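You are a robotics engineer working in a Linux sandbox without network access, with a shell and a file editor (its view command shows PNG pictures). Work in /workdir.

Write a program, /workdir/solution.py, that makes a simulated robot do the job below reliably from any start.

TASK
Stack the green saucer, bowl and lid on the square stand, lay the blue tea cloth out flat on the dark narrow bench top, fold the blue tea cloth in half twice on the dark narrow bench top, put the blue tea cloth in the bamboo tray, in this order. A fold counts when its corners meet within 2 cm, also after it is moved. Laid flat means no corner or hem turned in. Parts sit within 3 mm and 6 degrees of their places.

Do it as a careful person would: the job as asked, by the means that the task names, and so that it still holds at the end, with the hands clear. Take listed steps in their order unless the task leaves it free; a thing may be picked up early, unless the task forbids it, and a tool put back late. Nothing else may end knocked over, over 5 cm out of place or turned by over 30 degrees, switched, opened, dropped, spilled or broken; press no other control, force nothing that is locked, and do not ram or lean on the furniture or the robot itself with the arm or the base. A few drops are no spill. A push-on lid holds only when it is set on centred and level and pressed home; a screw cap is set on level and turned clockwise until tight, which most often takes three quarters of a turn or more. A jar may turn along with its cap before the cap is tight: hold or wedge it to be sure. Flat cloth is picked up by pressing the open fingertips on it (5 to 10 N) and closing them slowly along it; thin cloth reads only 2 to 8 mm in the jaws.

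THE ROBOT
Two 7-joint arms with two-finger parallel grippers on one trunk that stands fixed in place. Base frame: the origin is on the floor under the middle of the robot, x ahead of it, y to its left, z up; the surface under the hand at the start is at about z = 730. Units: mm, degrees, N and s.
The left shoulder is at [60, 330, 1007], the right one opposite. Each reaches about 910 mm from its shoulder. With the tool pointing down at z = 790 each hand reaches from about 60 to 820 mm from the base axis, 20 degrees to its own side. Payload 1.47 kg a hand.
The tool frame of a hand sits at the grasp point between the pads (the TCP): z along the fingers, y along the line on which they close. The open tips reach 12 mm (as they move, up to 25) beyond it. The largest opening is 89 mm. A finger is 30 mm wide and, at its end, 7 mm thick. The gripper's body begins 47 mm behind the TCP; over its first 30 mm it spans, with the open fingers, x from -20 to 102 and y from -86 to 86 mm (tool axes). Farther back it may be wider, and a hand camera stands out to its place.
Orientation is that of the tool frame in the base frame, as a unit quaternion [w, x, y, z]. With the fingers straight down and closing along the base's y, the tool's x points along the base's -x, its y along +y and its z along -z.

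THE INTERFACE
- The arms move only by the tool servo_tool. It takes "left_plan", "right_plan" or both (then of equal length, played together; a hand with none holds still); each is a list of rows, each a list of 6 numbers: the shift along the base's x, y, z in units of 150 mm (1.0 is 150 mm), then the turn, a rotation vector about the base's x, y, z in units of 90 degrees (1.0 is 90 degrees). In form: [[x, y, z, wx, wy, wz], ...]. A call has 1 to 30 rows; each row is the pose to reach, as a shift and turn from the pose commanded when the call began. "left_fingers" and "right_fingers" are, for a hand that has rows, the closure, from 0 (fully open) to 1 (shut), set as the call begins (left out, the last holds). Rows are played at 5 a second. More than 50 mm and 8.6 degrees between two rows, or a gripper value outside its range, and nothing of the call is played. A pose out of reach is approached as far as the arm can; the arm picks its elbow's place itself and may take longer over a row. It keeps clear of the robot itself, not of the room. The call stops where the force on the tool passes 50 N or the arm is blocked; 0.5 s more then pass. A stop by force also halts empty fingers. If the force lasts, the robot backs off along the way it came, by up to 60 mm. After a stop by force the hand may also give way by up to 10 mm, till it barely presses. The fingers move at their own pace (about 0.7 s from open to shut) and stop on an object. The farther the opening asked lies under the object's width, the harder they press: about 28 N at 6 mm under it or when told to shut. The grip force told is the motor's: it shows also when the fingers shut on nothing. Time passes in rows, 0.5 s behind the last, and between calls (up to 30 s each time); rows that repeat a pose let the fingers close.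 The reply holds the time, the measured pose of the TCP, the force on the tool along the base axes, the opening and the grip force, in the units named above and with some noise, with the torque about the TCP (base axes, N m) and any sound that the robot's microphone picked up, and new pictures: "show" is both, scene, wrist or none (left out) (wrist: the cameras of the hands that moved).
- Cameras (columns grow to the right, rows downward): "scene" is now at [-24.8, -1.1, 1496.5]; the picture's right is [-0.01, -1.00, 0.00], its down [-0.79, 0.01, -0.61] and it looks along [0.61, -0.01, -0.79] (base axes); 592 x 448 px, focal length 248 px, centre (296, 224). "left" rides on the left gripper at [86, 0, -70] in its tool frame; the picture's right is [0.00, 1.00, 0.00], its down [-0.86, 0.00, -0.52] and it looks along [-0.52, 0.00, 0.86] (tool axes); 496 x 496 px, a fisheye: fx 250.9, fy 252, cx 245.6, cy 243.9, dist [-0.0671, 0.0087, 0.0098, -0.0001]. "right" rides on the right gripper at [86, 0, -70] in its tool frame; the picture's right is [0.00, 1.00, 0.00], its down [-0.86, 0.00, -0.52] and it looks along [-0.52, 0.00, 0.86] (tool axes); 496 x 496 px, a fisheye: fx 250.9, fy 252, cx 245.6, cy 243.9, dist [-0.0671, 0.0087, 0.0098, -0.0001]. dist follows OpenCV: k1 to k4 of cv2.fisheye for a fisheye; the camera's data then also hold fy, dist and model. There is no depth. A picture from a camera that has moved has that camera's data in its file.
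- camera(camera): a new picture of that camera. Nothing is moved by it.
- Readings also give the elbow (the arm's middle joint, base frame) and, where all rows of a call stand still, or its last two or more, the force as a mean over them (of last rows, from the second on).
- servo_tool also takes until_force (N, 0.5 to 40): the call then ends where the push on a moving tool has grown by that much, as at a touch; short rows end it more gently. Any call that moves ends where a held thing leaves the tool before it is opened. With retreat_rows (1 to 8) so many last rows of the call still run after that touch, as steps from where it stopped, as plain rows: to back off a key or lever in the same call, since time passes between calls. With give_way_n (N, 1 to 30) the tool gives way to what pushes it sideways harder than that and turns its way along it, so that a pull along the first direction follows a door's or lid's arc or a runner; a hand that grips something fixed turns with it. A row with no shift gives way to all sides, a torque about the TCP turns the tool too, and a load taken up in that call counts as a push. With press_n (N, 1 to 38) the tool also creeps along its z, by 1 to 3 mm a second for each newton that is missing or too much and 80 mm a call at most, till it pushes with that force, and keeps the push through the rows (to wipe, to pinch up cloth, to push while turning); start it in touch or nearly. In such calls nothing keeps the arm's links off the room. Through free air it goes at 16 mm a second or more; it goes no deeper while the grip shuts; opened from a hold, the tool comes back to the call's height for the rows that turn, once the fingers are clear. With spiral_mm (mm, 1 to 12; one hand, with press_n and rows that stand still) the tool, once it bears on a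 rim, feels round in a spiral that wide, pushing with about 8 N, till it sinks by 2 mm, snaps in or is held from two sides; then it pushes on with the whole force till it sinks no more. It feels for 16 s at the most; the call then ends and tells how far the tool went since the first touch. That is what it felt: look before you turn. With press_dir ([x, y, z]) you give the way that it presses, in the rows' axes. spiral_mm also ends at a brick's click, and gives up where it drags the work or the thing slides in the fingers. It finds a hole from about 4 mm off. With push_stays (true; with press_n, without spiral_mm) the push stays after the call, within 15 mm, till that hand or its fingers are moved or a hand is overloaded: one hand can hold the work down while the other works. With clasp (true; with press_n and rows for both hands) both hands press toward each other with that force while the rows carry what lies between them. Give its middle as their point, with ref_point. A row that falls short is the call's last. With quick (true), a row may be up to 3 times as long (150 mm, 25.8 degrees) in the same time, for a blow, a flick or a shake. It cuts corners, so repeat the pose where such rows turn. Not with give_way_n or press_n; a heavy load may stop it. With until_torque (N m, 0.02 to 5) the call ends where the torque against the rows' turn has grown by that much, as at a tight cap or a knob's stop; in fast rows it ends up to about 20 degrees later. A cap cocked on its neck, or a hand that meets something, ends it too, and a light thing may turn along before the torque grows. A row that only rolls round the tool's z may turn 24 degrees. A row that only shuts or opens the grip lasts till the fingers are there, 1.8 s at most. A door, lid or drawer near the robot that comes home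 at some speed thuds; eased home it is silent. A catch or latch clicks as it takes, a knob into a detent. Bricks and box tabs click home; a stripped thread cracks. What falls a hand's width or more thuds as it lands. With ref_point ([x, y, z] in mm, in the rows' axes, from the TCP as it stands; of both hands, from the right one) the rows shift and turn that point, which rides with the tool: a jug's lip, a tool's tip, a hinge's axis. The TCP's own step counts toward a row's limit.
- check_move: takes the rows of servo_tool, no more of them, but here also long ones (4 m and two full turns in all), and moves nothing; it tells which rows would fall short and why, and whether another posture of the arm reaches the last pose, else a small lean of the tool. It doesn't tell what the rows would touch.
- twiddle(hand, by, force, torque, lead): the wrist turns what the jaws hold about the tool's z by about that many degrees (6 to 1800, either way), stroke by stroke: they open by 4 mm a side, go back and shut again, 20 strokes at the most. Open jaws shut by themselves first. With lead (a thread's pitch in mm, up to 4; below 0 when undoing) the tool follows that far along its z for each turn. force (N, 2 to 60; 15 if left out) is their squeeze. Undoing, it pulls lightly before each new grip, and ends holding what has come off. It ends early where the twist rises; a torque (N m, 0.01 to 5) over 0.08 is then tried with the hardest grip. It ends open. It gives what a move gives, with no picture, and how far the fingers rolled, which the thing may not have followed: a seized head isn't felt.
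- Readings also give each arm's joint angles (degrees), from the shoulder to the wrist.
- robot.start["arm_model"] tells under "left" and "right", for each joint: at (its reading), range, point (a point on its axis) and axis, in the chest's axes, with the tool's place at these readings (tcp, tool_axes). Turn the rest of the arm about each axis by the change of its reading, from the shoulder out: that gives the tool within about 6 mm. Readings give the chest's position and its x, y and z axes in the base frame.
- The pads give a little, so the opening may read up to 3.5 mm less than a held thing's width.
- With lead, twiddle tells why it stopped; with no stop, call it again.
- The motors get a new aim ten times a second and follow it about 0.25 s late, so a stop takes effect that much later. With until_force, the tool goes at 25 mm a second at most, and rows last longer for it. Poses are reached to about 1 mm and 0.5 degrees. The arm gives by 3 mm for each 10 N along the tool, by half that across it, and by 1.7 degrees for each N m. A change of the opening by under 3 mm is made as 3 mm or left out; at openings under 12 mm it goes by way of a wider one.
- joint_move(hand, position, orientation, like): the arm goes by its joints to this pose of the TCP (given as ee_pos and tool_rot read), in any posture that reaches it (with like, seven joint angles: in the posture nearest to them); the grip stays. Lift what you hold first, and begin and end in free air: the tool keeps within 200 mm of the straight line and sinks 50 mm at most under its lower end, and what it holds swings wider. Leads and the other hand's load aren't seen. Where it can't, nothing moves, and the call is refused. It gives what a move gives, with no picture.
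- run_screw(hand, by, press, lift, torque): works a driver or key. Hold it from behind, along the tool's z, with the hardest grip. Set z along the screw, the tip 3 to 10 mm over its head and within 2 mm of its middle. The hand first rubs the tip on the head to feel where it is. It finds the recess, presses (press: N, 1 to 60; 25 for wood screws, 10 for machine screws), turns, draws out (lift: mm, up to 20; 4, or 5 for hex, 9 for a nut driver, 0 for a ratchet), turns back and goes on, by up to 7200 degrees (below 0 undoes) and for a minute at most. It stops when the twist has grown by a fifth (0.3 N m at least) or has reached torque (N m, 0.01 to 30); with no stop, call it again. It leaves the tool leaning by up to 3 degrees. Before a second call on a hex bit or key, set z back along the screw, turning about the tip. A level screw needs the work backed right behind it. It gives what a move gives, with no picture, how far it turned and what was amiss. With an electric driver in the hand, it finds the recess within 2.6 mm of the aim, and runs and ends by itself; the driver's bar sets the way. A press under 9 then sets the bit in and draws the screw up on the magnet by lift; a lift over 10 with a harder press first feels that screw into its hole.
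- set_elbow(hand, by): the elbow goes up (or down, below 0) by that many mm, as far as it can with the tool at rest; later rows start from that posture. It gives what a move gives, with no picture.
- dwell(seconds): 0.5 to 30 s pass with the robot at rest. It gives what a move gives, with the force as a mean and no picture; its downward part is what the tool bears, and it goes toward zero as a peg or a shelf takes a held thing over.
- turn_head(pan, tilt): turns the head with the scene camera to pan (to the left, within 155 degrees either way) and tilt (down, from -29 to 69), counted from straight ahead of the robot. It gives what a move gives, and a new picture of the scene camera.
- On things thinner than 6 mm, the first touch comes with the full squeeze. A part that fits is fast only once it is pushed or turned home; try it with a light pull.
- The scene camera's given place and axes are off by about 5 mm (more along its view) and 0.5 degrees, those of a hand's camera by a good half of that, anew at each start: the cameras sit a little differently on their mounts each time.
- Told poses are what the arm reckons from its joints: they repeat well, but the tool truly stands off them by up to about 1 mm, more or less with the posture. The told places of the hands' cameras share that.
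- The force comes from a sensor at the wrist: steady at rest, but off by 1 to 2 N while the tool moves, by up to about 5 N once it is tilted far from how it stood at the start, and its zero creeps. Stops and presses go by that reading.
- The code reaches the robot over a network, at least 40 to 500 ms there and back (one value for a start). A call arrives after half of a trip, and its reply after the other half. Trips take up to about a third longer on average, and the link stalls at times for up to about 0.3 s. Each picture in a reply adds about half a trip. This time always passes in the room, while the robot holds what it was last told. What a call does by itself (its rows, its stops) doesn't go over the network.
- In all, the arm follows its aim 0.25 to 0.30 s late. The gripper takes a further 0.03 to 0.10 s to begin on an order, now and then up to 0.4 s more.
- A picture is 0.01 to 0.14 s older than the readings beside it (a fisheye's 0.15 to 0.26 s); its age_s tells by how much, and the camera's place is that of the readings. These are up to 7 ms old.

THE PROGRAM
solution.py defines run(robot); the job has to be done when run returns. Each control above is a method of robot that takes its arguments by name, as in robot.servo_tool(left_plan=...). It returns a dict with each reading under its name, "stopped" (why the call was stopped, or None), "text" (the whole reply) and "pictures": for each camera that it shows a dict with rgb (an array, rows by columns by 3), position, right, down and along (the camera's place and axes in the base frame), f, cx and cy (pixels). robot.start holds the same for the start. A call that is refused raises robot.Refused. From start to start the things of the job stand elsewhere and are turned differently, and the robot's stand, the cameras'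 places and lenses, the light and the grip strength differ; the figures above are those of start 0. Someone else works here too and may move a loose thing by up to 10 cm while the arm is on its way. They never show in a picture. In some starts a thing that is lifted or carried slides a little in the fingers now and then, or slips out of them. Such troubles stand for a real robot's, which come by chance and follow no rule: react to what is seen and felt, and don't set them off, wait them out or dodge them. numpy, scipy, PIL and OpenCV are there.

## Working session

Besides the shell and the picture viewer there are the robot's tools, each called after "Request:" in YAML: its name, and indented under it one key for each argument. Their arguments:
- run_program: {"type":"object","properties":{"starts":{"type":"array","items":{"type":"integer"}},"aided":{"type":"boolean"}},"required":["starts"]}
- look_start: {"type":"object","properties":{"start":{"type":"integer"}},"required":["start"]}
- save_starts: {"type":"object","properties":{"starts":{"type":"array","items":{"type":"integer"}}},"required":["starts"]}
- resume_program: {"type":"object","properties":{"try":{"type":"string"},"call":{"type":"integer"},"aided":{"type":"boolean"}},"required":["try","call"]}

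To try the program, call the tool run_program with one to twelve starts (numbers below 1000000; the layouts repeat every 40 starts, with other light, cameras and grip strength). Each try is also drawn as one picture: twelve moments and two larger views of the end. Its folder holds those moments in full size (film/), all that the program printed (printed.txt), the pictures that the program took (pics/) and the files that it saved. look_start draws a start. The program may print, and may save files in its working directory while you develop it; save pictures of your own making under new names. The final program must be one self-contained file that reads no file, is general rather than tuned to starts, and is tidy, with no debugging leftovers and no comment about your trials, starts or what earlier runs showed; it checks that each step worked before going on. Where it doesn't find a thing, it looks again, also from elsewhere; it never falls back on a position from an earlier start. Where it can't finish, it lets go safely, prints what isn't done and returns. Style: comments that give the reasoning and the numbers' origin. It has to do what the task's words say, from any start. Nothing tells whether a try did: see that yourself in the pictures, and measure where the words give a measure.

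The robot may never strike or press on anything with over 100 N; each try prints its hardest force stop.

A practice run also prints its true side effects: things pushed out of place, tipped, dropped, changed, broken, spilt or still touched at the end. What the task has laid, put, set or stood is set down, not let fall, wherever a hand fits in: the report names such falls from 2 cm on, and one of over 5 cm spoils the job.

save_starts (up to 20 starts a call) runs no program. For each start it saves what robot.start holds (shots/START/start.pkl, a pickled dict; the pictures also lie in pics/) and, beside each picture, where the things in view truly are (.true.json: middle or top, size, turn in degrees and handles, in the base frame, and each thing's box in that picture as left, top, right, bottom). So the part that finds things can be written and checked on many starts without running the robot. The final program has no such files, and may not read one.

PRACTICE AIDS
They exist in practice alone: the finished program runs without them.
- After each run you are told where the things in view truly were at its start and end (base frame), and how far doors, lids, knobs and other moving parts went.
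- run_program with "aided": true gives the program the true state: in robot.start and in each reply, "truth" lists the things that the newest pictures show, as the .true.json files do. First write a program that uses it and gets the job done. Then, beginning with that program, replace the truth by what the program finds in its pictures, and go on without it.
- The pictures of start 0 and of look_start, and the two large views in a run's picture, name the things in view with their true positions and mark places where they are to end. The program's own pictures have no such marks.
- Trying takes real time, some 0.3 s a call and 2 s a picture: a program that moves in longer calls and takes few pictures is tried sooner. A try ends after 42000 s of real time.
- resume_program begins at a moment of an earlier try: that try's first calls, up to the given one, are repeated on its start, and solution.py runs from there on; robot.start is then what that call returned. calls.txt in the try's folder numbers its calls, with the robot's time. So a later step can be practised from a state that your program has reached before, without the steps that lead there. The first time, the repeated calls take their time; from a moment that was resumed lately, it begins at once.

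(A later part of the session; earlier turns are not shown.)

```bash
cd /workdir && cat src/g_hands.py src/h_spread.py
```

```text
# ---------------------------------------------------------------- handling the cloth

LAYING_YAW = {"left": 90.0, "right": -270.0}    # jaws along x, and both cameras on the side away from the stack
PINCH_OPENING = 36.0
NEAREST = 230.0     # any nearer, a hand that leans ahead at the bench's height meets the robot's body


class Disturbed(Exception):
    """The cloth was moved, missed or lost in the middle of a step: it has to be looked at again."""


class Spoilt(Exception):
    """A fold has gone wrong: the cloth has to be laid flat again."""


def outside(points, thing, width):
    """How far each of some points is outside a square thing."""
    return np.abs((points - thing.place[:2]) @ unit(thing.yaw + np.array([0, 90]))).max(-1) - width / 2


class ClothHands:
    """What the hands can do with the cloth."""

    def __init__(self, bench):
        self.bench = bench
        self.arms = bench.arms
        self.expected = None    # about where the cloth is

    def lane(self):
        """The y range that is free between the tray and the stand."""
        def half(thing, width):
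            return width / 2 * np.abs(unit(thing.yaw)).sum()
        tray, stand = self.bench.tray, self.bench.stand
        return tray.place[1] + half(tray, TRAY_WIDTH), stand.place[1] - half(stand, STAND_WIDTH)

    def room(self, hand, p, gap):
        """Like Bench.room, for fingers that go down to the bench: they also have to miss the stand and the tray's rim."""
        bench = self.bench
        tips = p[:2] + np.array([(x, y * (gap / 2 + 8)) for x in (-15, 15) for y in (-1, 1)]) @ axes_of(p)[:2, :2].T
        rim = max(outside(tips, bench.tray, TRAY_WIDTH).min(), -outside(tips, bench.tray, TRAY_INSIDE).max())
        return min(bench.room(hand, p, gap), 8 + outside(tips, bench.stand, STAND_WIDTH).min(), 8 + rim,
                   10 + tips[:, 0].min() - bench.edge)

    def see(self, hand, z=BENCH_Z + 1, height=940):
        """The cloth's whole outline, seen from above."""
        bench = self.bench
        bench.park(OTHER[hand])
        if self.arms.twisted(hand):
            bench.park(hand)
        if self.expected is None:
            self.expected = np.array([bench.wall - 200, np.mean(self.lane())])
        for _ in range(3):
            cloth = find_cloth(bench.look(hand, self.expected, height, LAYING_YAW[hand]), bench.wall, z)
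            if cloth is None:
                cloth = bench.search(hand, "cloth", lambda view: find_cloth(view, bench.wall, z))
            self.expected, height = cloth.middle, 950
            if cloth.whole:
                break
        dev_cloth(cloth)  # DEV
        return cloth

    def move(self, ways, **options):
        trouble = self.arms.move(ways, **options)
        if trouble:
            raise Disturbed(trouble)

    def follow(self, stops, **options):
        """Move both hands in their planes of y through stops of (mm from the front edge, height, lean along x)."""
        at, edge = self.arms.at, self.bench.edge
        self.move({hand: [within_reach(hand, pose((edge + x, at[hand][1]), BENCH_Z + z, at[hand][3], (lean, at[hand][5])))
                          for x, z, lean in stops] for hand in HANDS}, **options)

    def touch(self, poses, opening, force, seen=None):
        """Bring the fingertips down on the cloth and press. Two hands turn well apart, and then close in.

        If a smooth cloth was `seen`, a last picture from just above it has to agree; a heap gives way too soon for that.
        """
        if min(self.room(hand, p, opening) for hand, p in poses.items()) < 0:
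            raise Disturbed("there is no room for the hands")
        over = {hand: within_reach(hand, raised(p, 110)) for hand, p in poses.items()}
        wide = max(150 - norm((poses["left"] - poses["right"])[:2]) / 2, 0) if len(poses) == 2 else 0
        for hand, p in over.items():
            if self.bench.travel(hand, within_reach(hand, p + [0, SIDE[hand] * wide, 0, 0, 0, 0]), gap=opening):
                raise Disturbed("a hand did not get over the cloth")
        self.move({hand: [over[hand], raised(p, 9 - short_by(opening))] for hand, p in poses.items()}, step=25, hold=1)
        if seen and not seen.shows_in(self.bench.picture(next(iter(poses)))):
            raise Disturbed("the cloth was moved")
        self.press(poses, force)

    def press(self, hands, force):
        """A light press creeps slowly, so wait till it is felt."""
        for _ in range(4):
            self.arms.stay(hands, 6, press_n=force, push_stays=True)
            if all(self.arms.push(hand) > 0.6 * force for hand in hands):
                return
        raise Disturbed("the fingers did not get down to the cloth")

    def slide(self, shifts, force, turns=None, step=9, push_stays=False):
        """Draw the cloth over the bench under the pressing fingertips, which grip it better than the bench does."""
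        self.move({hand: [within_reach(hand, self.arms.at[hand] + [*shift, 0, turns[hand] if turns else 0, 0, 0])]
                   for hand, shift in shifts.items()}, step=step, press_n=force, push_stays=push_stays)
        if not push_stays:
            self.withdraw(shifts)

    def pinch(self, poses, seen=None):
        """Gather a pleat between the fingertips under pressure, and shut them wholly after a little rise."""
        arms = self.arms
        self.touch(poses, PINCH_OPENING, 7, seen)
        arms.stay(poses, 4, press_n=7, gap=0)
        arms.move({hand: [raised(arms.at[hand], 4)] for hand in poses}, hold=2, gap=0)
        for hand in poses:
            arms.sync(hand)
        dev_state('pinched')  # DEV
        self.check_held(poses)

    def holds(self, hand):
        return 0.8 < self.arms.gap(hand) < 14

    def check_held(self, hands):
        if not all(self.holds(hand) for hand in hands):
            raise Disturbed("the fingers are empty")

    def withdraw(self, hands):
        at = self.arms.at
        self.arms.move({hand: [raised(at[hand], 40), within_reach(hand, raised(at[hand], 130))] for hand in hands}, step=25)

    def trail(self, hand):
        """Lay down a cloth that one hand holds. Drawn over the front edge, it doesn't bunch."""
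        edge, lane, yaw = self.bench.edge, np.mean(self.lane()), self.arms.at[hand][3]
        yaw = np.clip(yaw, yaw_range(hand, (edge + 260, lane))[0] + 25, yaw_range(hand, (edge, lane))[1] - 25)
        stops = [(120, 330), (10, 330), (10, 215), (110, 135), (240, 60), (270, 20)]
        self.arms.go(hand, within_reach(hand, pose(self.arms.at[hand], BENCH_Z + 250, self.arms.at[hand][3])),
                     *[within_reach(hand, pose((edge + x, lane), BENCH_Z + z, yaw)) for x, z in stops], step=22, hold=1)
        self.arms.stay([hand], 4, gap=40)
        self.withdraw([hand])
        self.expected = np.array([edge + 150, lane])

    def let_go(self):
        """After a mishap, set down on the bench whatever is still held, and raise the hands."""
        arms, bench = self.arms, self.bench
        # Let go near the front edge, a cloth that hangs over it would slide to the floor.
        lifted = [hand for hand in HANDS if self.holds(hand)
                  and (arms.at[hand][2] > BENCH_Z + 30 or arms.at[hand][0] < bench.edge + 110)][:1]
        for hand in HANDS:
            if hand not in lifted:
                arms.stay([hand], 3, gap=40)
                if arms.at[hand][2] < bench.TRAVEL_Z:
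                    self.withdraw([hand])
        for hand in lifted:
            bench.park(OTHER[hand])
            self.trail(hand)


# ---------------------------------------------------------------- laying the cloth flat

class Grip(NamedTuple):
    """Where to pinch a corner, and the direction in which the hem to be held up leaves it."""
    place: np.ndarray
    hem: float


class Spreader:
    """Holds the cloth up by two neighbouring corners, draws it onto the bench over the front edge and smooths it.

    The edge straightens the hem that hangs free. If a grip was not at a real
    corner, the cloth still ends more open than it was, and the next round does better.
    """

    ALONG = 17.0        # from the corner to the pinch along the hem: half a finger's width
    FLAP = 50.0         # from the hem to the pinch: long enough to be laid out and then pressed on
    MARGIN = 12.0       # from the bench's front edge to the flat cloth
    SPAN = CLOTH - 2 * ALONG - 3

    def __init__(self, hands):
        self.hands, self.bench, self.arms = hands, hands.bench, hands.arms
        self.tried = []     # tips that have been pinched; if a place comes up again, that try led nowhere
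        self.slides = 0     # pulls and turns since the cloth was last laid

    def grip_at(self, corner, side, inset):
        hem = corner.sides[side]
        inward = hem[::-1] * ([-1, 1] if side == 0 else [1, -1])
        along = self.ALONG + 2 + inset * max(corner.sides[0] @ corner.sides[1], 0)
        return Grip(corner.place + along * hem + (inset + 2) * inward, bearing(hem))

    def pairs(self, cloth, turned):
        """Pairs of tips, the likeliest to be neighbouring corners first: their worth, the tips and the hem's length."""
        tips, pairs = cloth.tips(), []
        for a, b in product(tips, tips):
            span, arc = norm(a.place - b.place), (b.arc - a.arc) % len(cloth.outline)
            if 115 < span < FULL + 25 and arc < len(cloth.outline) / 2 + 30:
                # The stripes cross the hem between a striped and a plain corner, and run along that between like ones.
                real = (min(a.likeness, b.likeness) > 0.55
                        and (a.crossed == 0, b.crossed == 1) == (a.striped != b.striped,) * 2)
                worth = a.likeness + b.likeness + 0.3 * real + 0.3 * np.exp(-((arc - CLOTH) / 70) ** 2) + span / 1000
                # The far side is the handiest; but a fault that the last lay left there only falls out if it hangs free.
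                far = unit(bearing(b.place - a.place))[1]
                worth += 0.25 * far - 0.75 * (turned and far > 0.7) - 0.3 * min(self.stale(a), self.stale(b))
                pairs.append((worth, a, b, CLOTH if real else min(arc + 5, CLOTH)))
        return sorted(pairs, key=lambda pair: -pair[0])

    def stale(self, tip):
        return sum(norm(tip.place - place) < 10 for place in self.tried)

    def options(self, hand, grip, opening):
        """The best few ways to take a grip: their worth, the pose, and the yaw at which the hem then runs along y."""
        end = (self.bench.edge + CLOTH - self.FLAP, np.mean(self.hands.lane()) + SIDE[hand] * self.SPAN / 2)
        turn = wrap(-90 * SIDE[hand] - grip.hem)
        found = []
        for square_on in (90 * SIDE[hand] - turn, 270 * SIDE[hand] - turn):
            for yaw in square_on + np.array([0, -10, 10, -20, 20]):
                for lean in (0, -6, 6, -11, 11, -16, 16):   # for reach, or to keep the wrists apart
                    p = within_reach(hand, pose(grip.place, BENCH_Z, yaw, lean * unit(yaw)))
                    room = min(self.hands.room(hand, p, opening),
                               self.bench.room(hand, pose(end, BENCH_Z + 20, yaw + turn), PINCH_OPENING))
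                    # A pinch gathers nothing if one fingertip is 5 mm higher than the other.
                    uneven = opening * np.radians(p[4:] @ unit(yaw + 90))
                    worth = 3 * min(room - 8, 0) - 2 * uneven ** 2 - norm(p[4:]) ** 2 / 30 - abs(yaw - square_on) / 4
                    found.append((worth, p, yaw + turn))
        return sorted(found, key=lambda option: -option[0])[:22]

    def plan(self, a, b, inset, opening):
        """The best way to take two tips: how awkward it is, the poses, and the yaws at which the hem runs along y."""
        best, gaps = (np.inf, None, None), dict.fromkeys(HANDS, PINCH_OPENING)
        if unit(bearing(b.place - a.place))[1] < -0.5:
            return best     # on the near side the arms would have to cross
        for left, right in product(self.options("left", self.grip_at(b, 1, inset), opening),
                                   self.options("right", self.grip_at(a, 0, inset), opening)):
            worths, poses, yaws = (dict(zip(HANDS, column)) for column in zip(left, right))
            awkward = -sum(worths.values())
            if awkward < best[0]:
                # The robot blocks its arms at some 40 mm from each other. On the way down they are still in the open.
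                over = {hand: within_reach(hand, raised(p, 120)) for hand, p in poses.items()}
                awkward += 2 * max(42 - apart(poses, gaps), 32 - apart(over, gaps), 0)
                best = min(best, (awkward, poses, yaws), key=lambda plan: plan[0])
        return best

    def middle(self):
        """The place where both hands have the most room and reach."""
        return np.array([self.bench.edge + 145, np.mean(self.hands.lane())])

    def fetch(self, cloth, turn=0.0):
        """Slide the whole cloth to the middle, and turn it on the way."""
        hands, goal = self.hands, self.middle()
        inner = cloth.outline.mean(0)
        hand = min(HANDS, key=lambda hand: norm(inner - SHOULDER[hand]))
        lean = lean_to_reach(hand, inner)
        yaw = self.bench.best_yaw(hand, lambda yaw: [pose(inner, BENCH_Z, yaw, lean), pose(goal, BENCH_Z, yaw + turn, lean)],
                                  90 * SIDE[hand], gap=55)
        dprint('  fetch', (goal - cloth.middle).round(), round(turn))  # DEV
        self.bench.park(OTHER[hand])
        hands.touch({hand: pose(inner, BENCH_Z + 8, yaw, lean)}, 55, 4)
        hands.slide({hand: goal - cloth.middle}, 4, {hand: turn})
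        hands.expected = goal

    def pull_apart(self, poses, yaws, length):
        """Press on two tips and draw the hem between them straight, along x or y. That makes room for two pinches."""
        across, centre = (poses["left"] - poses["right"])[:2], (poses["left"] + poses["right"])[:2] / 2
        heading = 90 * round(bearing(across) % 360 / 90) % 360
        along, outward = unit(heading), unit(heading - 90)
        # Neither tip may move toward the rest of the cloth: pushed, it would buckle.
        out = min((centre - self.middle()) @ outward + abs(across @ outward) / 2 + 5, 125)
        centre = self.middle() + out * outward + [15 * abs(along[0]), 0]
        dprint('  pull', *(p[[0, 1, 3]].round() for p in poses.values()), 'to %.0f' % length)  # DEV
        self.hands.touch(poses, 0, 4)
        self.hands.slide({hand: centre + SIDE[hand] * (length / 2 - self.ALONG - 2) * along - p[:2] for hand, p in poses.items()},
                         4, {hand: yaws[hand] + heading - 90 - p[3] for hand, p in poses.items()}, step=6)

    def hold_up(self, yaws):
        """Lift the pinched corners till the cloth hangs free, swing them into line with y and stretch the hem."""
        hands, start = self.hands, dict(self.arms.at)
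        across, middle = (start["left"] - start["right"])[:2], (start["left"] + start["right"])[:2] / 2
        span, above = min(norm(across), self.SPAN), (min(middle[0], self.bench.edge + 150), np.mean(hands.lane()))

        def line(share, z, span=span, leaning=1):
            heading = bearing(across) + share * wrap(90 - bearing(across))
            centre = middle + share * (above - middle)
            return {hand: within_reach(hand, pose(
                centre + SIDE[hand] * span / 2 * unit(heading), BENCH_Z + z, p[3] + share * (yaws[hand] - p[3]),
                leaning * p[4:] @ unit(bearing(across)) * unit(heading))) for hand, p in start.items()}

        # Swinging on the way up keeps the nearer hand from rising into the other's forearm.
        stops = [line(0, 70), line(0.3, CLOTH - 100), line(0.65, CLOTH - 30), line(1, CLOTH)]
        hands.move({hand: [stop[hand] for stop in stops] for hand in HANDS}, step=22, hold=1)
        # Points that are nearer to each other than two corners come taut sooner.
        self.arms.move({hand: [p] for hand, p in line(1, CLOTH, self.SPAN, 0).items()}, step=2.5, until_force=3)
        dev_state('taut')  # DEV
        hands.check_held(HANDS)

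    def lay(self):
        """Lay the flap beyond the pinches on the front of the bench, and draw the rest up over the edge by it."""
        hands, edge = self.hands, self.bench.edge
        x = max(3, NEAREST - edge)

        def shifts(to):
            return {hand: (edge + to - self.arms.at[hand][0], 0) for hand in HANDS}

        hands.follow([(-15, CLOTH, 0)], step=25, hold=3)
        hands.follow([(-15, 110, 0), (x + 37, self.FLAP + 12, 20)], step=20)
        # Backing off as the flap comes down lays it out ahead. Only this near the edge does enough hang to take up the slack.
        hands.follow([(x + 33, self.FLAP - 4, 20), (x, 11, 20), (45, 11, 20), (50, 7, 0)], step=5, hold=1)
        hands.press(HANDS, 5)
        # The jaws stay shut till more lies on the bench than hangs. Opened under pressure, they undo their own pleats.
        hands.slide(shifts(125), 5, push_stays=True)
        self.arms.stay(HANDS, 5, gap=48, press_n=5)
        dev_state('opened')  # DEV
        hands.slide(shifts(CLOTH - self.FLAP + 30), 3)
        hands.expected = np.array([edge + HALF + 10, np.mean(hands.lane())])

    def smooth(self, cloth):
        """Draw out a pleat by the far hem. The rest of the cloth's weight holds against it."""
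        ahead, left = unit(cloth.yaw), unit(cloth.yaw + 90)
        inward = max(self.bench.edge + self.MARGIN + 5 - cloth.corners[:, 0].min(), 0)
        poses, shifts = {}, {}
        for hand, corner, depth in zip(HANDS, cloth.corners[[2, 1]], cloth.depths):
            offsets = cloth.outline - corner
            hem = offsets[(np.abs(offsets @ left + SIDE[hand] * 24) < 10) & (offsets @ ahead > -40)]
            place = corner - SIDE[hand] * 24 * left + ((np.median(hem @ ahead) if len(hem) else 0) - 17) * ahead
            shifts[hand] = (max(FLAT - depth + 4, 0) + inward) * ahead + 1.5 * SIDE[hand] * left
            poses[hand] = pose(place, BENCH_Z, LAYING_YAW[hand] + cloth.yaw, lean_to_reach(hand, place + shifts[hand]))
        self.hands.touch(poses, 0, 3, cloth)
        self.hands.slide(shifts, 3)
        self.hands.expected = cloth.middle + np.mean(list(shifts.values()), axis=0) / 2

    def press_diagonal(self, cloth, insets):
        """Press on two opposite corners, {index: how far in}. Returns each hand's corner and the way out over it."""
        corners = dict(zip(HANDS, sorted(insets, key=lambda i: -cloth.corners[i][1])))
        ways = {hand: unit(bearing(cloth.corners[i] - cloth.corners[i - 2])) for hand, i in corners.items()}
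        self.hands.touch({hand: pose(cloth.corners[i] - insets[i] * ways[hand], BENCH_Z, LAYING_YAW[hand],
                                     lean_to_reach(hand, cloth.corners[i])) for hand, i in corners.items()}, 0, 4, cloth)
        return corners, ways

    def square_up(self, cloth):
        """Stretch the shorter diagonal: that takes out wrinkles, and a cloth that lies skewed doesn't fold true."""
        first = np.argmin(cloth.diagonals)
        ways = self.press_diagonal(cloth, {first: 35, first + 2: 35})[1]
        # It springs back by about 3 mm at each end.
        pull = max(np.ptp(cloth.diagonals), FULL * np.sqrt(2) - 2 - cloth.diagonals[first]) / 2 + 3
        self.hands.slide({hand: pull * ways[hand] for hand in HANDS}, 4, step=1.5)

    def corner_heights(self, cloth):
        """How far the corners stand up, from their shift between two views. In one view they may well look flat."""
        bench, tips, places = self.bench, [], []
        farthest = min(cloth.middle[0] + 120, bench.wall - 140, 660)    # beyond that the hand would have to lean
        for x in (farthest, farthest - 230):
            view = bench.look("left", (x, cloth.middle[1]), 950, LAYING_YAW["left"])
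            outline = (find_cloth(view, bench.wall) or cloth).outline
            tips.append(outline[(outline @ unit(cloth.yaw + np.arange(225, 585, 90))).argmax(0)])
            places.append(view.place)
        return norm(tips[0] - tips[1]) * (places[0][2] - BENCH_Z) / norm(places[0] - places[1])

    def stroke(self, cloth, corner):
        """Stroke a corner that stands up outward and press it down, while the other hand holds the cloth."""
        corners, ways = self.press_diagonal(cloth, {corner: 65, (corner + 2) % 4: 35})
        hand = min(corners, key=lambda hand: corners[hand] != corner)
        skimming = raised(self.arms.at[hand], 2.5)
        self.hands.move({hand: [skimming, skimming + [*(52 * ways[hand]), 0, 0, 0, 0]]}, step=6)
        self.hands.press([hand], 5)
        self.hands.withdraw(HANDS)

    def relay(self, cloth, turned):
        """Do the next thing toward laying the cloth anew by its likeliest corners. Returns whether it was laid."""
        pairs = self.pairs(cloth, turned)[:5]
        dprint('pairs', ' '.join('%.2f(%.1f %.1f %.0f/%.0f)' % (w, a.likeness, b.likeness, norm(a.place - b.place), L) for w, a, b, L in pairs))  # DEV
        for worth, a, b, length in pairs:
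            if worth < pairs[0][0] - 0.35 and self.slides < 3:
                break
            if self.slides < 3 and norm(a.place - b.place) < length - 18:
                awkward, poses, yaws = self.plan(a, b, 16, 0)
                if awkward < 45:
                    self.slides += 1
                    return self.pull_apart(poses, yaws, length)
            awkward, poses, yaws = self.plan(a, b, self.FLAP, PINCH_OPENING)
            dprint('   awkward %.0f' % awkward)  # DEV
            if awkward < 30:
                dprint('  take', *(p[[0, 1, 3, 4, 5]].round() for p in poses.values()))  # DEV
                self.tried += [a.place, b.place]
                self.slides = 0
                self.hands.pinch(poses)
                self.hold_up(yaws)
                self.lay()
                return True
        if pairs and self.slides < 3:
            # The best pair can't be taken as it lies: turn it to the far side.
            self.slides += 1
            _, a, b, _ = pairs[0]
            return self.fetch(cloth, wrap(90 - bearing(b.place - a.place)))
        return self.shake_out(cloth)

    def shake_out(self, cloth):
        """Where two hands find no hold, lift the cloth by one tip and let it down again: that shows other corners."""
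        options = [(tip.likeness + worth / 30 - 0.3 * self.stale(tip), tip.place, hand, p)
                   for tip in cloth.tips() for side in (0, 1) for hand in HANDS
                   for worth, p, _ in self.options(hand, self.grip_at(tip, side, 35), PINCH_OPENING)[:1]]
        if not options:
            return self.fetch(cloth)
        _, place, hand, p = max(options, key=lambda option: option[0])
        self.tried.append(place)
        self.slides = 0
        dprint('  shake', hand, p[[0, 1, 3]].round())  # DEV
        self.bench.park(OTHER[hand])
        self.hands.pinch({hand: p})
        self.hands.trail(hand)
        return True

    def improve(self, cloth, patient):
        """Do the next thing for a cloth that lies open, but for a pleat, wrinkles or a raised corner.

        Returns whether there was nothing to do."""
        right, left = self.hands.lane()
        if cloth.corners[:, 1].min() < right - 5 or cloth.corners[:, 1].max() > left + 5:
            self.fetch(cloth, -cloth.yaw)
        elif cloth.depths.min() < FLAT - 12 or cloth.corners[:, 0].min() < self.bench.edge + self.MARGIN:
            self.smooth(cloth)
        elif not cloth.is_flat() or patient and np.ptp(cloth.diagonals) > 4.5:
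            self.square_up(cloth)
        else:
            heights = self.corner_heights(cloth)
            dprint('   heights', heights.round())  # DEV
            if heights.max() < 12:
                return True
            self.stroke(cloth, heights.argmax())
        return False

    def spread(self):
        """Returns the cloth once it is seen to lie flat and square."""
        least, idle, lays = np.inf, 0, 0
        for _ in range(40):
            cloth = self.hands.see("left")
            idle, least = 0 if cloth.flaws() < least - 4 else idle + 1, min(least, cloth.flaws())
            try:
                if np.abs(cloth.middle - self.middle()).max() > 60:
                    self.fetch(cloth, -cloth.yaw * cloth.lies_open())
                elif cloth.lies_open() and idle < (4 if cloth.is_flat() else 2):
                    if self.improve(cloth, patient=idle < 2):
                        return cloth
                else:
                    if lays == MAXLAYS: raise Failed('dev bound')  # DEV
                    if self.relay(cloth, turned=lays > 0 and cloth.dent < 30):
                        least, lays = np.inf, lays + 1
            except Disturbed as trouble:
                print(f"Spreading the cloth: {trouble}; looking again.")
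                dprint('  !!', trouble)  # DEV
                self.hands.let_go()
        raise Failed("the cloth could not be laid flat")
```

```bash
cd /workdir && cat src/i_fold.py src/j_job.py src/z_log.py dev/full.py dev/f1.py dev/s1.py dev/l1.py dev/p1.py
```

```text
# ---------------------------------------------------------------- folding and putting away

def pad_pose(xy, z, gap, toward, lean, yaw):
    """The pose that has the edge of the lower pad at a place and height, the fingers leaning toward a bearing."""
    reach, rise = gap / 2 * unit(lean) + short_by(gap) * unit(lean - 90)
    return pose(xy + reach * unit(toward), BENCH_Z + z + rise, toward + yaw, lean * unit(toward))


class Folder:
    """Folds the flat cloth twice and puts it in the tray.

    A pinched pleat shifts two layers against each other, so once the cloth is
    doubled, it is only slid whole or taken by its faces.
    """

    HAND = "right"      # for what one hand does: the tray is on its side

    def __init__(self, hands):
        self.hands, self.bench, self.arms = hands, hands.bench, hands.arms
        self.to_turn = 0        # degrees by which the folded cloth has still to be turned

    def persist(self, cloth, z, act, can_act, done):
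        """Act on the cloth and look at it again, till it is seen to be done."""
        for _ in range(9):
            try:
                act(cloth)
            except Disturbed as trouble:
                print(f"Folding the cloth: {trouble}; looking again.")
                dprint('  !!', trouble)  # DEV
                self.hands.let_go()
            cloth = self.hands.see(self.HAND, BENCH_Z + z)
            if done(cloth):
                return cloth
            if not can_act(cloth):
                break
        raise Spoilt

    def first_fold(self, flat):
        return self.persist(flat, 2, self.halve, Cloth.is_flat, Cloth.is_halved)

    def second_fold(self, strip):
        return self.persist(strip, 3, self.quarter, Cloth.is_halved, Cloth.is_quartered)

    def store(self, packet):
        return self.persist(packet, 6, self.bring_to_tray, Cloth.is_packet, self.in_tray)

    def halve(self, cloth):
        """Lift the cloth by the middles of two sides, so that its own weight brings the halves together."""
        hands = self.hands
        near_right, far_right, far_left, near_left = cloth.corners
        ends = {"left": (near_left + far_left) / 2, "right": (near_right + far_right) / 2}
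        across = bearing(ends["left"] - ends["right"])
        poses = {hand: within_reach(hand, pose(end - SIDE[hand] * 20 * unit(across), BENCH_Z, LAYING_YAW[hand] + across - 90))
                 for hand, end in ends.items()}
        span, lane = norm((poses["left"] - poses["right"])[:2]), np.mean(hands.lane())
        hands.pinch(poses, cloth)
        hands.move({hand: [raised(self.arms.at[hand], 100),
                           within_reach(hand, pose((cloth.middle[0] - 30, lane + SIDE[hand] * (span / 2 - 1)),
                                                   BENCH_Z + HALF + 30, LAYING_YAW[hand]))] for hand in HANDS}, step=20, hold=1)
        dev_state('up')  # DEV
        hands.check_held(HANDS)
        # Draw the hanging halves over the front edge, and let go with the fingers trailing so that the fold lies down.
        hands.follow([(-10, 165, 0)], step=20, hold=2)
        hands.follow([(-10, 87, 0), (50, 53, 0), (110, 30, -17), (172, 13, -35)], step=20, hold=1)
        dev_state('drawn')  # DEV
        self.arms.stay(HANDS, 3, gap=27)
        hands.follow([(200, 48, -35), (170, 130, 0)], step=30)
        hands.expected = np.array([self.bench.edge + 115, lane])

    def shove(self, cloth, middle, to, by=0):
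        """Bring a folded cloth's middle to a place under two pressing fingertips, square to the bench and turned so much."""
        lean = max((lean_to_reach(self.HAND, xy) for xy in (middle, to)), key=norm)
        self.hands.touch({self.HAND: pose(middle, BENCH_Z + 4, cloth.yaw - 270 - by, lean)}, 70, 5, cloth)
        self.to_turn = 0
        # The cloth lags behind the fingers by about a twentieth.
        self.hands.slide({self.HAND: to - middle}, 5, {self.HAND: 1.05 * (by - cloth.yaw)})
        self.hands.expected = np.asarray(to)

    def overhangs(self, cloth, length, by):
        """Whether a folded cloth is turned as it should be and reaches so far over the front edge. If not, shoves it there."""
        x = find_edge(cloth.view, self.bench.edge) - by + length / 2
        middle = cloth.corners[1:3].mean(0) - length / 2 * unit(cloth.yaw)
        dprint('   over %.1f yaw %.1f' % (x - middle[0] + by, cloth.yaw))  # DEV
        right, left = self.hands.lane()
        if self.to_turn:
            self.shove(cloth, cloth.corners.mean(0), (x, (right + left) / 2 - 10), self.to_turn)
        elif abs(middle[0] - x) > 3 or abs(cloth.yaw) > 3.5:
            self.shove(cloth, middle, (x, np.clip(middle[1], right + 90, left - 120)))
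        else:
            return True
        return False

    def take_end(self, cloth, length, overhang, yaw):
        """Take the overhanging end by its faces. Returns the hand's pose as a function of the distance from that end."""
        hand, hands, arms, ahead = self.HAND, self.hands, self.arms, cloth.yaw
        near = cloth.corners[1:3].mean(0) - length * unit(ahead)
        # The lean brings one pad below the bench's top while the other is still above it. Where the bench is near
        # the robot's body, there is only room to lean less and to close higher up.
        lean, closing = (np.interp(self.bench.edge, (205, 255), ends) for ends in ((14, 28), (18, 3)))
        wide, slope = 86, np.tan(np.radians(lean))
        below = max(5 - wide * unit(lean)[1], -22)

        def at(along, z, gap=wide, lean=lean):
            return within_reach(hand, pad_pose(near + along * unit(ahead), z, gap, ahead, lean, yaw))

        if self.bench.travel(hand, at(-9 - 50 * slope, 60), z=820, gap=wide):
            raise Disturbed("the hand did not get to the front edge")
        if not cloth.shows_in(self.bench.picture(hand)):
            raise Disturbed("the cloth was moved")
        arms.go(hand, at(-9, 10), at(-12 + (10 - below) * slope, below), step=8, hold=1)
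        arms.go(hand, at(overhang + 2, below), step=3, until_force=3)
        under = min((arms.measured(hand) - at(0, 0))[:2] @ unit(ahead) - 1, overhang)
        hands.move({hand: [at(under, below), at(under + 2, 2), at(overhang + 8, closing)]}, step=6, hold=1)
        dev_state('up%.0f' % under); self.bench.picture(hand)  # DEV
        # The jaws are quicker than the arm: closed in one go, the lower pad would push the end over.
        for gap in np.linspace(wide, 14, 6)[1:]:
            arms.go(hand, at(overhang + 8, closing, gap), gap=gap, hold=1)
        arms.stay([hand], 3, gap=0)
        dev_state('shut')  # DEV
        hands.check_held([hand])
        return at

    def quarter(self, strip):
        """Lay the strip along x with its near end over the front edge; once it lies so, carry that end to the other."""
        hand, hands = self.HAND, self.hands
        self.to_turn = -90 * (strip.widths.mean() > strip.depths.mean())
        # 13 mm is enough for a pad to get under; at 25 mm the open end droops.
        if not self.overhangs(strip, FULL, 13):
            return
        at = self.take_end(strip, FULL, 13, -90)
        # The end lies down 28 mm beyond the fingertips. A way down steeper than 45 degrees would roll the fold too far.
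        last = FULL - 28
        hands.move({hand: [at(40, 55, 0, 22), at(last - 70, 55, 0, 0), at(last, 11, 0, -10)]}, step=11, hold=1)
        dev_state('over', 'moved end %.1f lean %s' % (at(last, 0, 0)[0], self.arms.at[hand][4:]))  # DEV
        self.arms.stay([hand], 3, gap=40)
        hands.withdraw([hand])
        hands.expected = strip.corners[1:3].mean(0) - HALF / 2 * unit(strip.yaw)
        self.to_turn = -90      # that brings the first fold to the front

    def in_tray(self, packet):
        self.bench.locate_tray()
        dprint('   out of tray %.0f' % outside(packet.outline, self.bench.tray, TRAY_INSIDE).max())  # DEV
        return packet.is_quartered() and outside(packet.outline, self.bench.tray, TRAY_INSIDE).max() < 1

    def bring_to_tray(self, packet):
        """Take the packet by its first fold and trail it over the tray's rim.

        Held there, neither fold can roll, and the dragging draws all four layers straight."""
        hand, hands, tray, rim = self.HAND, self.hands, self.bench.tray.place[:2], self.hands.lane()[0]
        if packet.middle[1] < rim:
            return self.shove(packet, packet.corners.mean(0), tray)
        if not self.overhangs(packet, HALF, 20):
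            return
        at = self.take_end(packet, HALF, 20, -270)

        def trailing(y, z, gap=0, lean=35):
            return within_reach(hand, pad_pose(np.array([tray[0], y]), z, gap, 90, lean, -270))

        last = tray[1] - 45     # the packet's middle ends up so far behind the fingertips
        hands.move({hand: [at(50, 90, 0), at(100, 160, 0, 10)]}, step=15)
        dev_state('hang')  # DEV
        hands.check_held([hand])
        stops = [(rim + 170, 160), (rim + 150, 115), (rim + 95, 60), (rim + 45, 40), (rim - 30, 40), (rim - 90, 28), (last, 16)]
        hands.move({hand: [trailing(y, z) for y, z in stops]}, step=12, hold=1)
        dev_state('in')  # DEV
        hands.move({hand: [trailing(last, 16, 24)]}, gap=24, hold=2)
        hands.move({hand: [trailing(last - 30, 40, 24), trailing(last, 130, 24, lean=0)]}, step=15)
        hands.expected = tray


# ---------------------------------------------------------------- the job

class Job:
    """The steps in their order, and which of them are still to do."""

    STEPS = ("stack the tea set", "lay the cloth flat", "fold the cloth twice", "put the cloth in the tray")
    LANE = 298.0    # the cloth's side, and what it may lie off the middle or askew

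    def __init__(self, robot):
        self.bench = Bench(robot)
        self.stacker, self.hands = Stacker(self.bench), ClothHands(self.bench)
        self.left_to_do = list(self.STEPS)
        self.stand_was = None   # where the stand has to be put back

    def stack(self):
        self.bench.survey()
        for part in PARTS:
            self.stacker.stack(part)
        self.left_to_do = list(self.STEPS[1:])

    def make_room(self):
        missing = self.LANE - np.ptp(self.hands.lane())
        if missing > 0:
            if self.stand_was is None:
                self.stand_was = self.bench.stand.place[:2]
            self.bench.park("right")
            self.stacker.make_room(missing + 20)

    def do_cloth(self):
        for _ in range(3):
            self.left_to_do = list(self.STEPS[1:])
            self.make_room()
            folder = Folder(self.hands)
            try:
                flat = Spreader(self.hands).spread()
                self.left_to_do.pop(0)
                packet = folder.second_fold(folder.first_fold(flat))
                self.left_to_do.pop(0)
                self.bench.locate_tray()
                folder.store(packet)
                self.left_to_do.pop(0)
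                return
            except Spoilt:
                print("The folds are not neat; laying the cloth flat again.")
                dprint('  !! SPOILT'); raise Failed('dev bound')  # DEV
        raise Failed("the cloth's folds did not come out neat")

    def clear_up(self):
        """Put the stand back if it was in the way, and take the hands off the bench."""
        self.bench.park("right")
        if self.stand_was is not None:
            self.stacker.locate_stand()
            if not self.stacker.push_stand(self.stand_was):
                self.left_to_do.append("put the stand back")
        self.bench.park("left")


def run(robot):
    job = Job(robot)
    try:
        job.stack()
        job.do_cloth()
        job.clear_up()
    except (Failed, robot.Refused) as trouble:
        print(f"Stopping: {trouble}.")
        job.hands.let_go()
    print("Not done: " + "; ".join(job.left_to_do) + "." if job.left_to_do else "The job is done.")


# ================= development only =================
import pickle, time as _time
LOG = []
def truth(rep):
    t = rep.get('truth') or []
    if isinstance(t, dict): t = t.get('things', t)
    return {x['name']: x for x in t}
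TRUE = {}
class Spy:
    def __init__(s, robot):
        s._r = robot; s.start = robot.start; s.Refused = robot.Refused; s.n = 0; s.state = dict(robot.start)
        TRUE.update(truth(robot.start))
    def __getattr__(s, name):
        f = getattr(s._r, name)
        def g(**kw):
            if BEN[0] is not None: STATES[s.n]=snapshot(BEN[0])
            rep = f(**kw); s.n += 1
            s.state.update({k: v for k, v in rep.items() if k != 'pictures'})
            TRUE.update(truth(rep))
            bad = [l for l in rep.get('text', '').split('\n') if 'out of reach' in l]
            if name != 'check_move' and (rep.get('stopped') or bad) and 'as was asked' not in str(rep.get('stopped')): dprint('   [%d] %s' % (s.n, str(rep.get('stopped') or bad[0])[:170]))
            if rep.get('pictures'):
                LOG.append(dict(n=s.n, tag=TAG[0], pictures=rep['pictures'], truth=truth(rep), state={k: v for k, v in s.state.items() if k.startswith(('left_', 'right_', 'clock'))}))
            return rep
        return g
TAG = ['']
BEN=[None]; STATES={}
def snapshot(B):
    return dict(wall=B.wall,offset={h:list(v) for h,v in B.offset.items()},stand=B.stand and [list(B.stand.place),B.stand.yaw],tray=B.tray and [list(B.tray.place),B.tray.yaw],at={h:list(v) for h,v in B.arms.at.items()})
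def save_log():
    if BEN[0] is not None: STATES[SPY[0].n]=snapshot(BEN[0])
    pickle.dump(LOG, open('log.pkl', 'wb')); pickle.dump(STATES, open('states.pkl','wb'))
NAME={'green saucer':'green saucer','bowl':'brewing bowl','lid':'brewing bowl lid'}
def _tr(part):
    t=TRUE.get(NAME[part.name]); return t and np.array(t['centre'],float)-[0,0,part.height/2]
def dev_pick(part,seen,support):
    t=_tr(part)
    if t is not None and (support<.6 or norm(seen-t)>2.5): dprint('   hover err',np.round(seen-t,1),'%.2f'%support)
_ST=[0]
def dev_stand(place,support):
    t=TRUE.get('square brewing stand')
    if t: _ST[0]=place[:2]-t['centre'][:2]
    if support<.35 or norm(np.atleast_1d(_ST[0]))>2: dprint('   stand err',np.round(_ST[0],1),'%.2f'%support)
def dev_hand(part,foot,tilt,support,yaw,slid):
    t=_tr(part); o=''
    if t is not None:
        e=foot-t; e[:2]-=_ST[0]; o='rel err along %.1f across %.1f z %.1f'%(e[:2]@unit(yaw),e[:2]@unit(yaw+90),e[2])
    dprint('   HAND',part.name,o,'tilt %.1f %.2f'%(tilt,support),'slid',np.round(slid,1))

_DF=[None]
def dprint(*a):
    if _DF[0] is None: _DF[0]=open('dev.txt','w')
    print(*a,file=_DF[0],flush=True)
np.set_printoptions(precision=1,suppress=True,linewidth=200)
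SPY=[None]
def tc(): return TRUE.get('blue tea cloth')
def dev_state(tag,extra=''):
    s=SPY[0].state; c=tc(); o=''
    if c:
        C=np.array(c['own_corners']); o=' '.join('%.0f,%.0f,%.0f'%(p[0],p[1],p[2]-730) for p in C)+' top%.0f op%.2f'%(c['top_z']-730,c['lies_open'])
        D=sorted(norm(C[i]-C[j]) for i in range(4) for j in range(i))
        if D[0]>150: o+=' L '+' '.join('%.0f'%v for v in norm(C-np.roll(C,-1,0)))+' D %.0f %.0f'%(norm(C[0]-C[2]),norm(C[1]-C[3]))
        if D[1]<60: o+=' PAIRS %.0f %.0f'%(D[0],D[1]) if D[5]>100 else ' SPREAD %.1f'%D[5]
    dprint(' #%d %-7s gap %.1f %.1f |'%(SPY[0].n,tag,s['left_finger_gap'],s['right_finger_gap']),o,extra)
def dev_cloth(cloth):
    LOG[-1]['offset']=cloth.view.place-np.array(cloth.view.picture['position']); LOG[-1]['see']=cloth.z
    dev_state('see'+('' if cloth.whole else '-cut'),'| d %.0f %.0f w %.0f %.0f dent %.1f'%(*cloth.depths,*cloth.widths,cloth.dent))
def quick_survey(robot):
    robot=Spy(robot); SPY[0]=robot
    B=Bench(robot); TAG[0]='survey'; BEN[0]=B
    B.search_part=lambda p: None; B.search_part=lambda p: np.zeros(3)
    if STATE:
        robot.n=STATE['n']; B.wall=STATE['wall']; B.offset={h:np.array(v) for h,v in STATE['offset'].items()}
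        B.stand,B.tray=(Square(np.array(STATE[k][0]),STATE[k][1]) for k in('stand','tray')); B.arms.at={h:np.array(v) for h,v in STATE['at'].items()}
    else: B.survey()
    B.parts={p:B.stand.place+[0,0,p.seat] for p in PARTS}
    dprint('edge %.0f'%B.edge,'offset',B.offset,'calls',robot.n); TAG[0]='cloth'
    return robot,B

STAGES=[False]
def dev_stage(hands):
    if STAGES[0]: dev_state('stage',' '.join('F%.0f'%SPY[0].state[h+'_contact_force'][2] for h in hands))
def dev_stack():
    try: return 'stack '+' '.join('%.1f/%s'%(norm(np.subtract(TRUE[n]['centre'],TRUE['square brewing stand']['centre'])[:2]),TRUE[n]['tilt']) for n in NAME.values())
    except KeyError: return ''
MAXLAYS=4
import os as _os
STARTNO=int(_os.getcwd().split('start')[-1]) if 'start' in _os.getcwd() else 0
_run=run
def run(robot):
    t0=_time.time()
    robot=Spy(robot); SPY[0]=robot
    J0=Job.stack
    def stack(self):
        B=BEN[0]=self.bench
        if STATE:
            robot.n=STATE['n']; B.wall=STATE['wall']; B.offset={h:np.array(v) for h,v in STATE['offset'].items()}
            B.stand,B.tray=(Square(np.array(STATE[k][0]),STATE[k][1]) for k in('stand','tray')); B.arms.at={h:np.array(v) for h,v in STATE['at'].items()}
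            B.parts={p:B.stand.place+[0,0,p.seat] for p in PARTS}; self.stacker.stacked=list(PARTS)
        else: J0(self)
        dprint('STACKED #%d edge %.0f lane %.0f %.0f'%(robot.n,B.edge,*self.hands.lane()), dev_stack())
    Job.stack=stack
    try: _run(robot)
    finally:
        dev_state('END',dev_stack()+' real %.0f'%(_time.time()-t0)); save_log()
MAXLAYS=4
def run(robot):
    t0=_time.time()
    robot,B=quick_survey(robot)
    H=ClothHands(B); S=Spreader(H); F=Folder(H)
    dprint('STACKED #%d edge %.0f lane %.0f %.0f .'%(robot.n,B.edge,*H.lane()))
    Cloth.is_quartered=lambda s: s.measures(HALF+4,HALF+4,within=18,dent=20)
    try: F.store(F.second_fold(F.first_fold(S.spread())))
    except (Failed,Disturbed,Spoilt) as e: print('FAILED',repr(e))
    finally: dev_state('END','real %.0f'%(_time.time()-t0)); save_log()
MAXLAYS=3
def run(robot):
    t0=_time.time()
    robot,B=quick_survey(robot)
    H=ClothHands(B); S=Spreader(H)
    dprint('STACKED #%d edge %.0f lane %.0f %.0f'%(robot.n,B.edge,*H.lane()))
    try: S.spread(); print('flat')
    except (Failed,Disturbed) as e: print('FAILED',e)
    finally: dev_state('END','real %.0f'%(_time.time()-t0)); save_log()
MAXLAYS=3
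def ending(self,v):
    H=self.hands; A=self.arms; e=self.bench.edge
    x,lean=[(40,0),(40,20),(25,0),(55,0)][v]
    H.follow([(-15,CLOTH,0)],step=25,hold=3)
    H.follow([(-15,110,0),(x,62,lean)],step=20)
    def to(x): return {h:(e+x-A.at[h][0],0) for h in HANDS}
    def draw(x,f): H.move({h:[A.at[h]+[*s,0,0,0,0]] for h,s in to(x).items()},step=9,press_n=f,push_stays=True)
    H.follow([(x-4,46,lean),(x-37,11,lean),(45,11,lean),(50,7,0)],step=5,hold=1); H.press(HANDS,4); draw(205,4); A.stay(HANDS,5,gap=48,press_n=4)
    dev_state('opened')
    H.slide(to(250),3)
    H.expected=np.array([self.bench.edge+150,np.mean(H.lane())])
def run(robot):
    t0=_time.time()
    robot,B=quick_survey(robot)
    H=ClothHands(B); S=Spreader(H); V=[STARTNO//40%4]; n=[0]
    def lay(self): dprint('  variant',V[0]); n[0]+=1; ending(self,V[0])
    Spreader.lay=lay
    dprint('STACKED #%d edge %.0f lane %.0f %.0f'%(robot.n,B.edge,*H.lane()))
    try:
        for _ in range(14):
            cloth=H.see('left')
            if n[0]==5: break
            S.tried=[]
            try:
                if np.abs(cloth.middle-S.middle()).max()>70: S.fetch(cloth)
                else: S.relay(cloth,n[0]%2==1)
            except Disturbed as e: dprint('  !!',e); H.let_go()
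    except (Failed,Disturbed) as e: print('FAILED',e)
    finally: dev_state('END','real %.0f'%(_time.time()-t0)); save_log()
def run(robot):
    robot,B=quick_survey(robot); A=B.arms; first=[1]
    def probe(hand,stops):
        rows=[]; last=A.at[hand]
        plan=A._plan(hand,stops)
        r=robot.check_move(**{hand+'_plan':plan})
        if first: first.pop(); print({k:v for k,v in r.items() if k not in('truth','pictures')})
        m=re.findall(r'row (\d+)',r['text']); return int(m[0])-1 if m else None
    for lane in(10,60):
        A.move({h:[pose((350,lane+SIDE[h]*117),1000,LAYING_YAW[h])] for h in HANDS},hold=1)
        print('lane',lane,[A.readings[h+'_joint angles'] for h in HANDS],[A.readings[h+'_elbow'] for h in HANDS])
        for z in(11,35,62):
            o=[]
            for lean in(-10,0,5,10,15,20,28):
                xs=np.arange(400,160,-8.5)
                r=[probe(h,[pose((x,lane+SIDE[h]*117),BENCH_Z+z,LAYING_YAW[h],(lean,0)) for x in xs]) for h in HANDS]
                o.append('%d:'%lean+'/'.join('-' if i is None else '%.0f'%xs[i] for i in r))
            print(' z',z,' '.join(o))
```

```bash
cd /workdir && ls runs | tail -12; cat runs/075*/printed.txt | head -5 | cut -c1-900; echo; cut -c1-200 runs/074_start28/dev.txt | head -70
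```

```text
073_start98
074_start1
074_start105
074_start19
074_start28
074_start45
074_start49
074_start66
074_start83
074_start95
074_start98
075_start27
lane 10 [[52.8, -25.4, -14.6, 131.1, -6.8, 73.5, -48.6], [15.7, -23.2, 18.5, 128.8, 7.4, 73.5, 120.6]] [[22.1, 401.1, 1294.0], [-11.0, -333.1, 1296.1]]
{'stopped': None, 'text': 'every row is in reach', 'every row is in reach': ''}
 z 11 -10:-/- 0:-/- 5:-/- 10:-/- 15:213/222 20:222/230 28:222/298
 z 35 -10:-/- 0:-/- 5:-/- 10:-/- 15:-/- 20:-/256 28:-/324
 z 62 -10:-/- 0:-/- 5:-/- 10:-/- 15:-/- 20:-/- 28:-/264

edge 299 offset {'left': array([ 1.2,  0.7, -0.8]), 'right': array([-2.1,  4.4,  3.2])} calls 24
STACKED #24 edge 299 lane -159 140 .
 #26 see     gap 88.8 88.8 | 496,1,1 459,94,2 512,139,1 547,-81,1 top57 op0.32 | d 115 239 w 149 163 dent 22.8
pairs 2.80(0.9 0.8 228/270) 1.46(0.9 0.1 168/177) 1.41(0.3 0.9 218/242) 1.36(0.3 0.9 232/270) 1.32(0.8 0.2 170/268)
  pull [517. 116. 142.] [ 544.  -56. -306.] to 270
 #37 see     gap 0.0 0.0 | 488,-28,1 428,75,1 565,125,1 562,-148,1 top46 op0.45 | d 218 106 w 212 241 dent 20.3
pairs 2.84(0.9 0.9 277/270) 1.97(0.9 0.6 177/270) 1.70(0.6 0.9 287/270)
   awkward 0
  take [522.  94. 105.   0.   0.] [ 516. -119. -281.    0.    0.]
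 #43 pinched gap 2.0 1.6 | 492,-27,3 422,67,2 542,124,1 547,-132,17 top45 op0.38 
 #45 taut    gap 2.0 1.6 | 449,-127,53 438,120,79 435,124,248 481,-116,236 top281 op0.13 L 249 169 245 186 D 318 287 
   [48] right hand out of reach, approached as far as the arm can: row 14 (row 14: the arm would meet the robot's body; short by 5.0 mm and 0.0 degrees)
  !! out of reach
 #58 see     gap 40.0 39.6 | 263,20,-32 375,-15,1 589,23,8 394,-36,0 top31 op0.39 | d 325 181 w 147 140 dent 20.1
pairs 2.11(0.9 0.7 293/270)
   awkward 0
  take [318. -14. 169.   0.   0.] [ 589.  -28. -163.    0.    0.]
 #64 pinched gap 2.0 2.0 | 251,1,-16 379,-13,1 609,1,8 396,-35,0 top31 op0.34 
 #66 taut    gap 2.0 2.0 | 450,181,260 468,28,138 452,-148,238 461,31,104 top287 op0.22 
   [69] right hand out of reach, approached as far as the arm can: row 13 (row 13: the arm would meet the robot's body; short by 4.0 mm and 0.0 degrees)
  !! out of reach
 #79 see     gap 40.0 40.0 | 585,61,11 445,-4,1 314,-101,1 425,-29,2 top43 op0.38 | d 211 272 w 155 116 dent 38.1
pairs 1.54(0.4 0.7 220/252) 1.25(0.7 0.6 123/148) 1.19(0.6 0.1 280/270) 1.13(0.1 0.7 200/270) 0.98(0.3 0.1 268/270)
   awkward 92
   awkward inf
  fetch [-9. 25.] -110
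 #92 see     gap 40.0 54.8 | 549,-159,6 516,-14,1 431,139,1 494,6,2 top36 op0.39 | d 191 137 w 279 184 dent 44.3
pairs 1.63(0.4 0.6 212/231) 1.40(0.6 0.5 127/156) 1.18(0.6 0.2 145/189) 1.17(0.4 0.0 260/270)
  pull [506.  23. 282.] [ 524. -149.  -35.] to 231
 #106 see     gap 0.0 0.0 | 554,-144,1 533,38,1 425,172,1 516,67,4 top30 op0.47 | d 219 162 w 277 244 dent 51.8
pairs 1.88(0.7 0.4 253/265) 1.15(0.4 0.5 130/140) 0.97(0.4 0.3 156/180)
   awkward 0
  take [496.  72. 287.   0.  -0.] [ 499. -131. -263.    0.    0.]
 #114 pinched gap 2.0 0.0 | 554,-146,1 542,39,1 433,179,1 509,58,1 top29 op0.45 
  !! the fingers are empty
 #123 see     gap 40.0 40.0 | 554,-146,2 532,45,1 419,176,1 514,65,1 top27 op0.48 | d 237 165 w 289 242 dent 62.3
pairs 2.00(0.7 0.5 259/270) 1.22(0.5 0.4 128/143) 1.07(0.5 0.3 153/183)
   awkward 0
  take [490.  73. 293.   0.  -0.] [ 499. -131. -263.    0.    0.]
   [130] stopped in row 3 (right hand): the held thing left the tool; the commanded pose is now the measured one
 #130 pinched gap 2.0 0.0 | 553,-147,3 540,43,1 425,182,1 506,57,1 top31 op0.44 
  !! the fingers are empty
 #139 see     gap 40.0 40.0 | 554,-148,4 529,47,1 409,175,1 512,65,1 top27 op0.48 | d 199 169 w 404 164 dent 63.7
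pairs 1.52(0.7 0.4 263/270) 1.11(0.4 0.5 130/142) 0.93(0.4 0.3 155/182)
   awkward 0
  take [489.  69. 299.   0.  -0.] [ 499. -129. -266.    0.    0.]
 #146 pinched gap 2.0 0.0 | 555,-146,5 540,46,1 414,182,1 502,58,1 top26 op0.45 
  !! the fingers are empty
 #155 see     gap 40.0 40.0 | 555,-147,3 527,50,1 403,174,1 509,65,1 top26 op0.48 | d 241 150 w 305 231 dent 64.5
pairs 1.63(0.7 0.5 265/270) 1.20(0.5 0.5 129/143) 1.01(0.5 0.3 154/182)
   awkward 0
  take [482.  73. 297.   0.  -0.] [ 501. -128. -265.    0.    0.]
   [162] stopped in row 3 (right hand): the held thing left the tool; the commanded pose is now the measured one
 #162 pinched gap 2.0 0.0 | 556,-144,5 535,47,1 406,182,1 500,59,1 top26 op0.45 
  !! the fingers are empty
 #171 see     gap 40.0 40.0 | 557,-144,5 528,50,1 398,176,1 507,68,1 top26 op0.49 | d 199 160 w 400 172 dent 56.4
pairs 1.35(0.6 0.5 267/270) 1.25(0.5 0.5 132/143) 1.03(0.5 0.3 157/185)
   awkward 0
  take [481.  75. 296.   0.  -0.] [ 501. -123. -263.    0.    0.]
 #178 pinched gap 2.0 0.0 | 555,-145,1 524,50,1 402,183,1 500,61,1 top26 op0.45 
  !! the fingers are empty
 #187 see     gap 40.0 40.0 | 555,-146,1 527,51,1 397,179,1 508,70,1 top26 op0.49 | d 201 164 w 407 167 dent 52.8
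pairs 1.39(0.8 0.4 268/270) 1.24(0.4 0.6 133/146) 0.93(0.4 0.3 155/187)
   awkward 0
  take [482.  75. 120.   0.   0.] [ 502. -130. -267.    0.    0.]
 #193 pinched gap 2.0 0.0 | 554,-147,1 529,52,1 398,185,1 504,63,1 top25 op0.46 
  !! the fingers are empty
 #201 see     gap 40.0 40.0 | 554,-148,1 529,54,1 397,182,1 509,72,1 top24 op0.49 | d 210 166 w 417 159 dent 49.3
pairs 1.25(0.3 0.6 134/150) 1.12(0.9 0.3 272/270) 0.87(0.3 0.2 154/188)
   awkward 4
```

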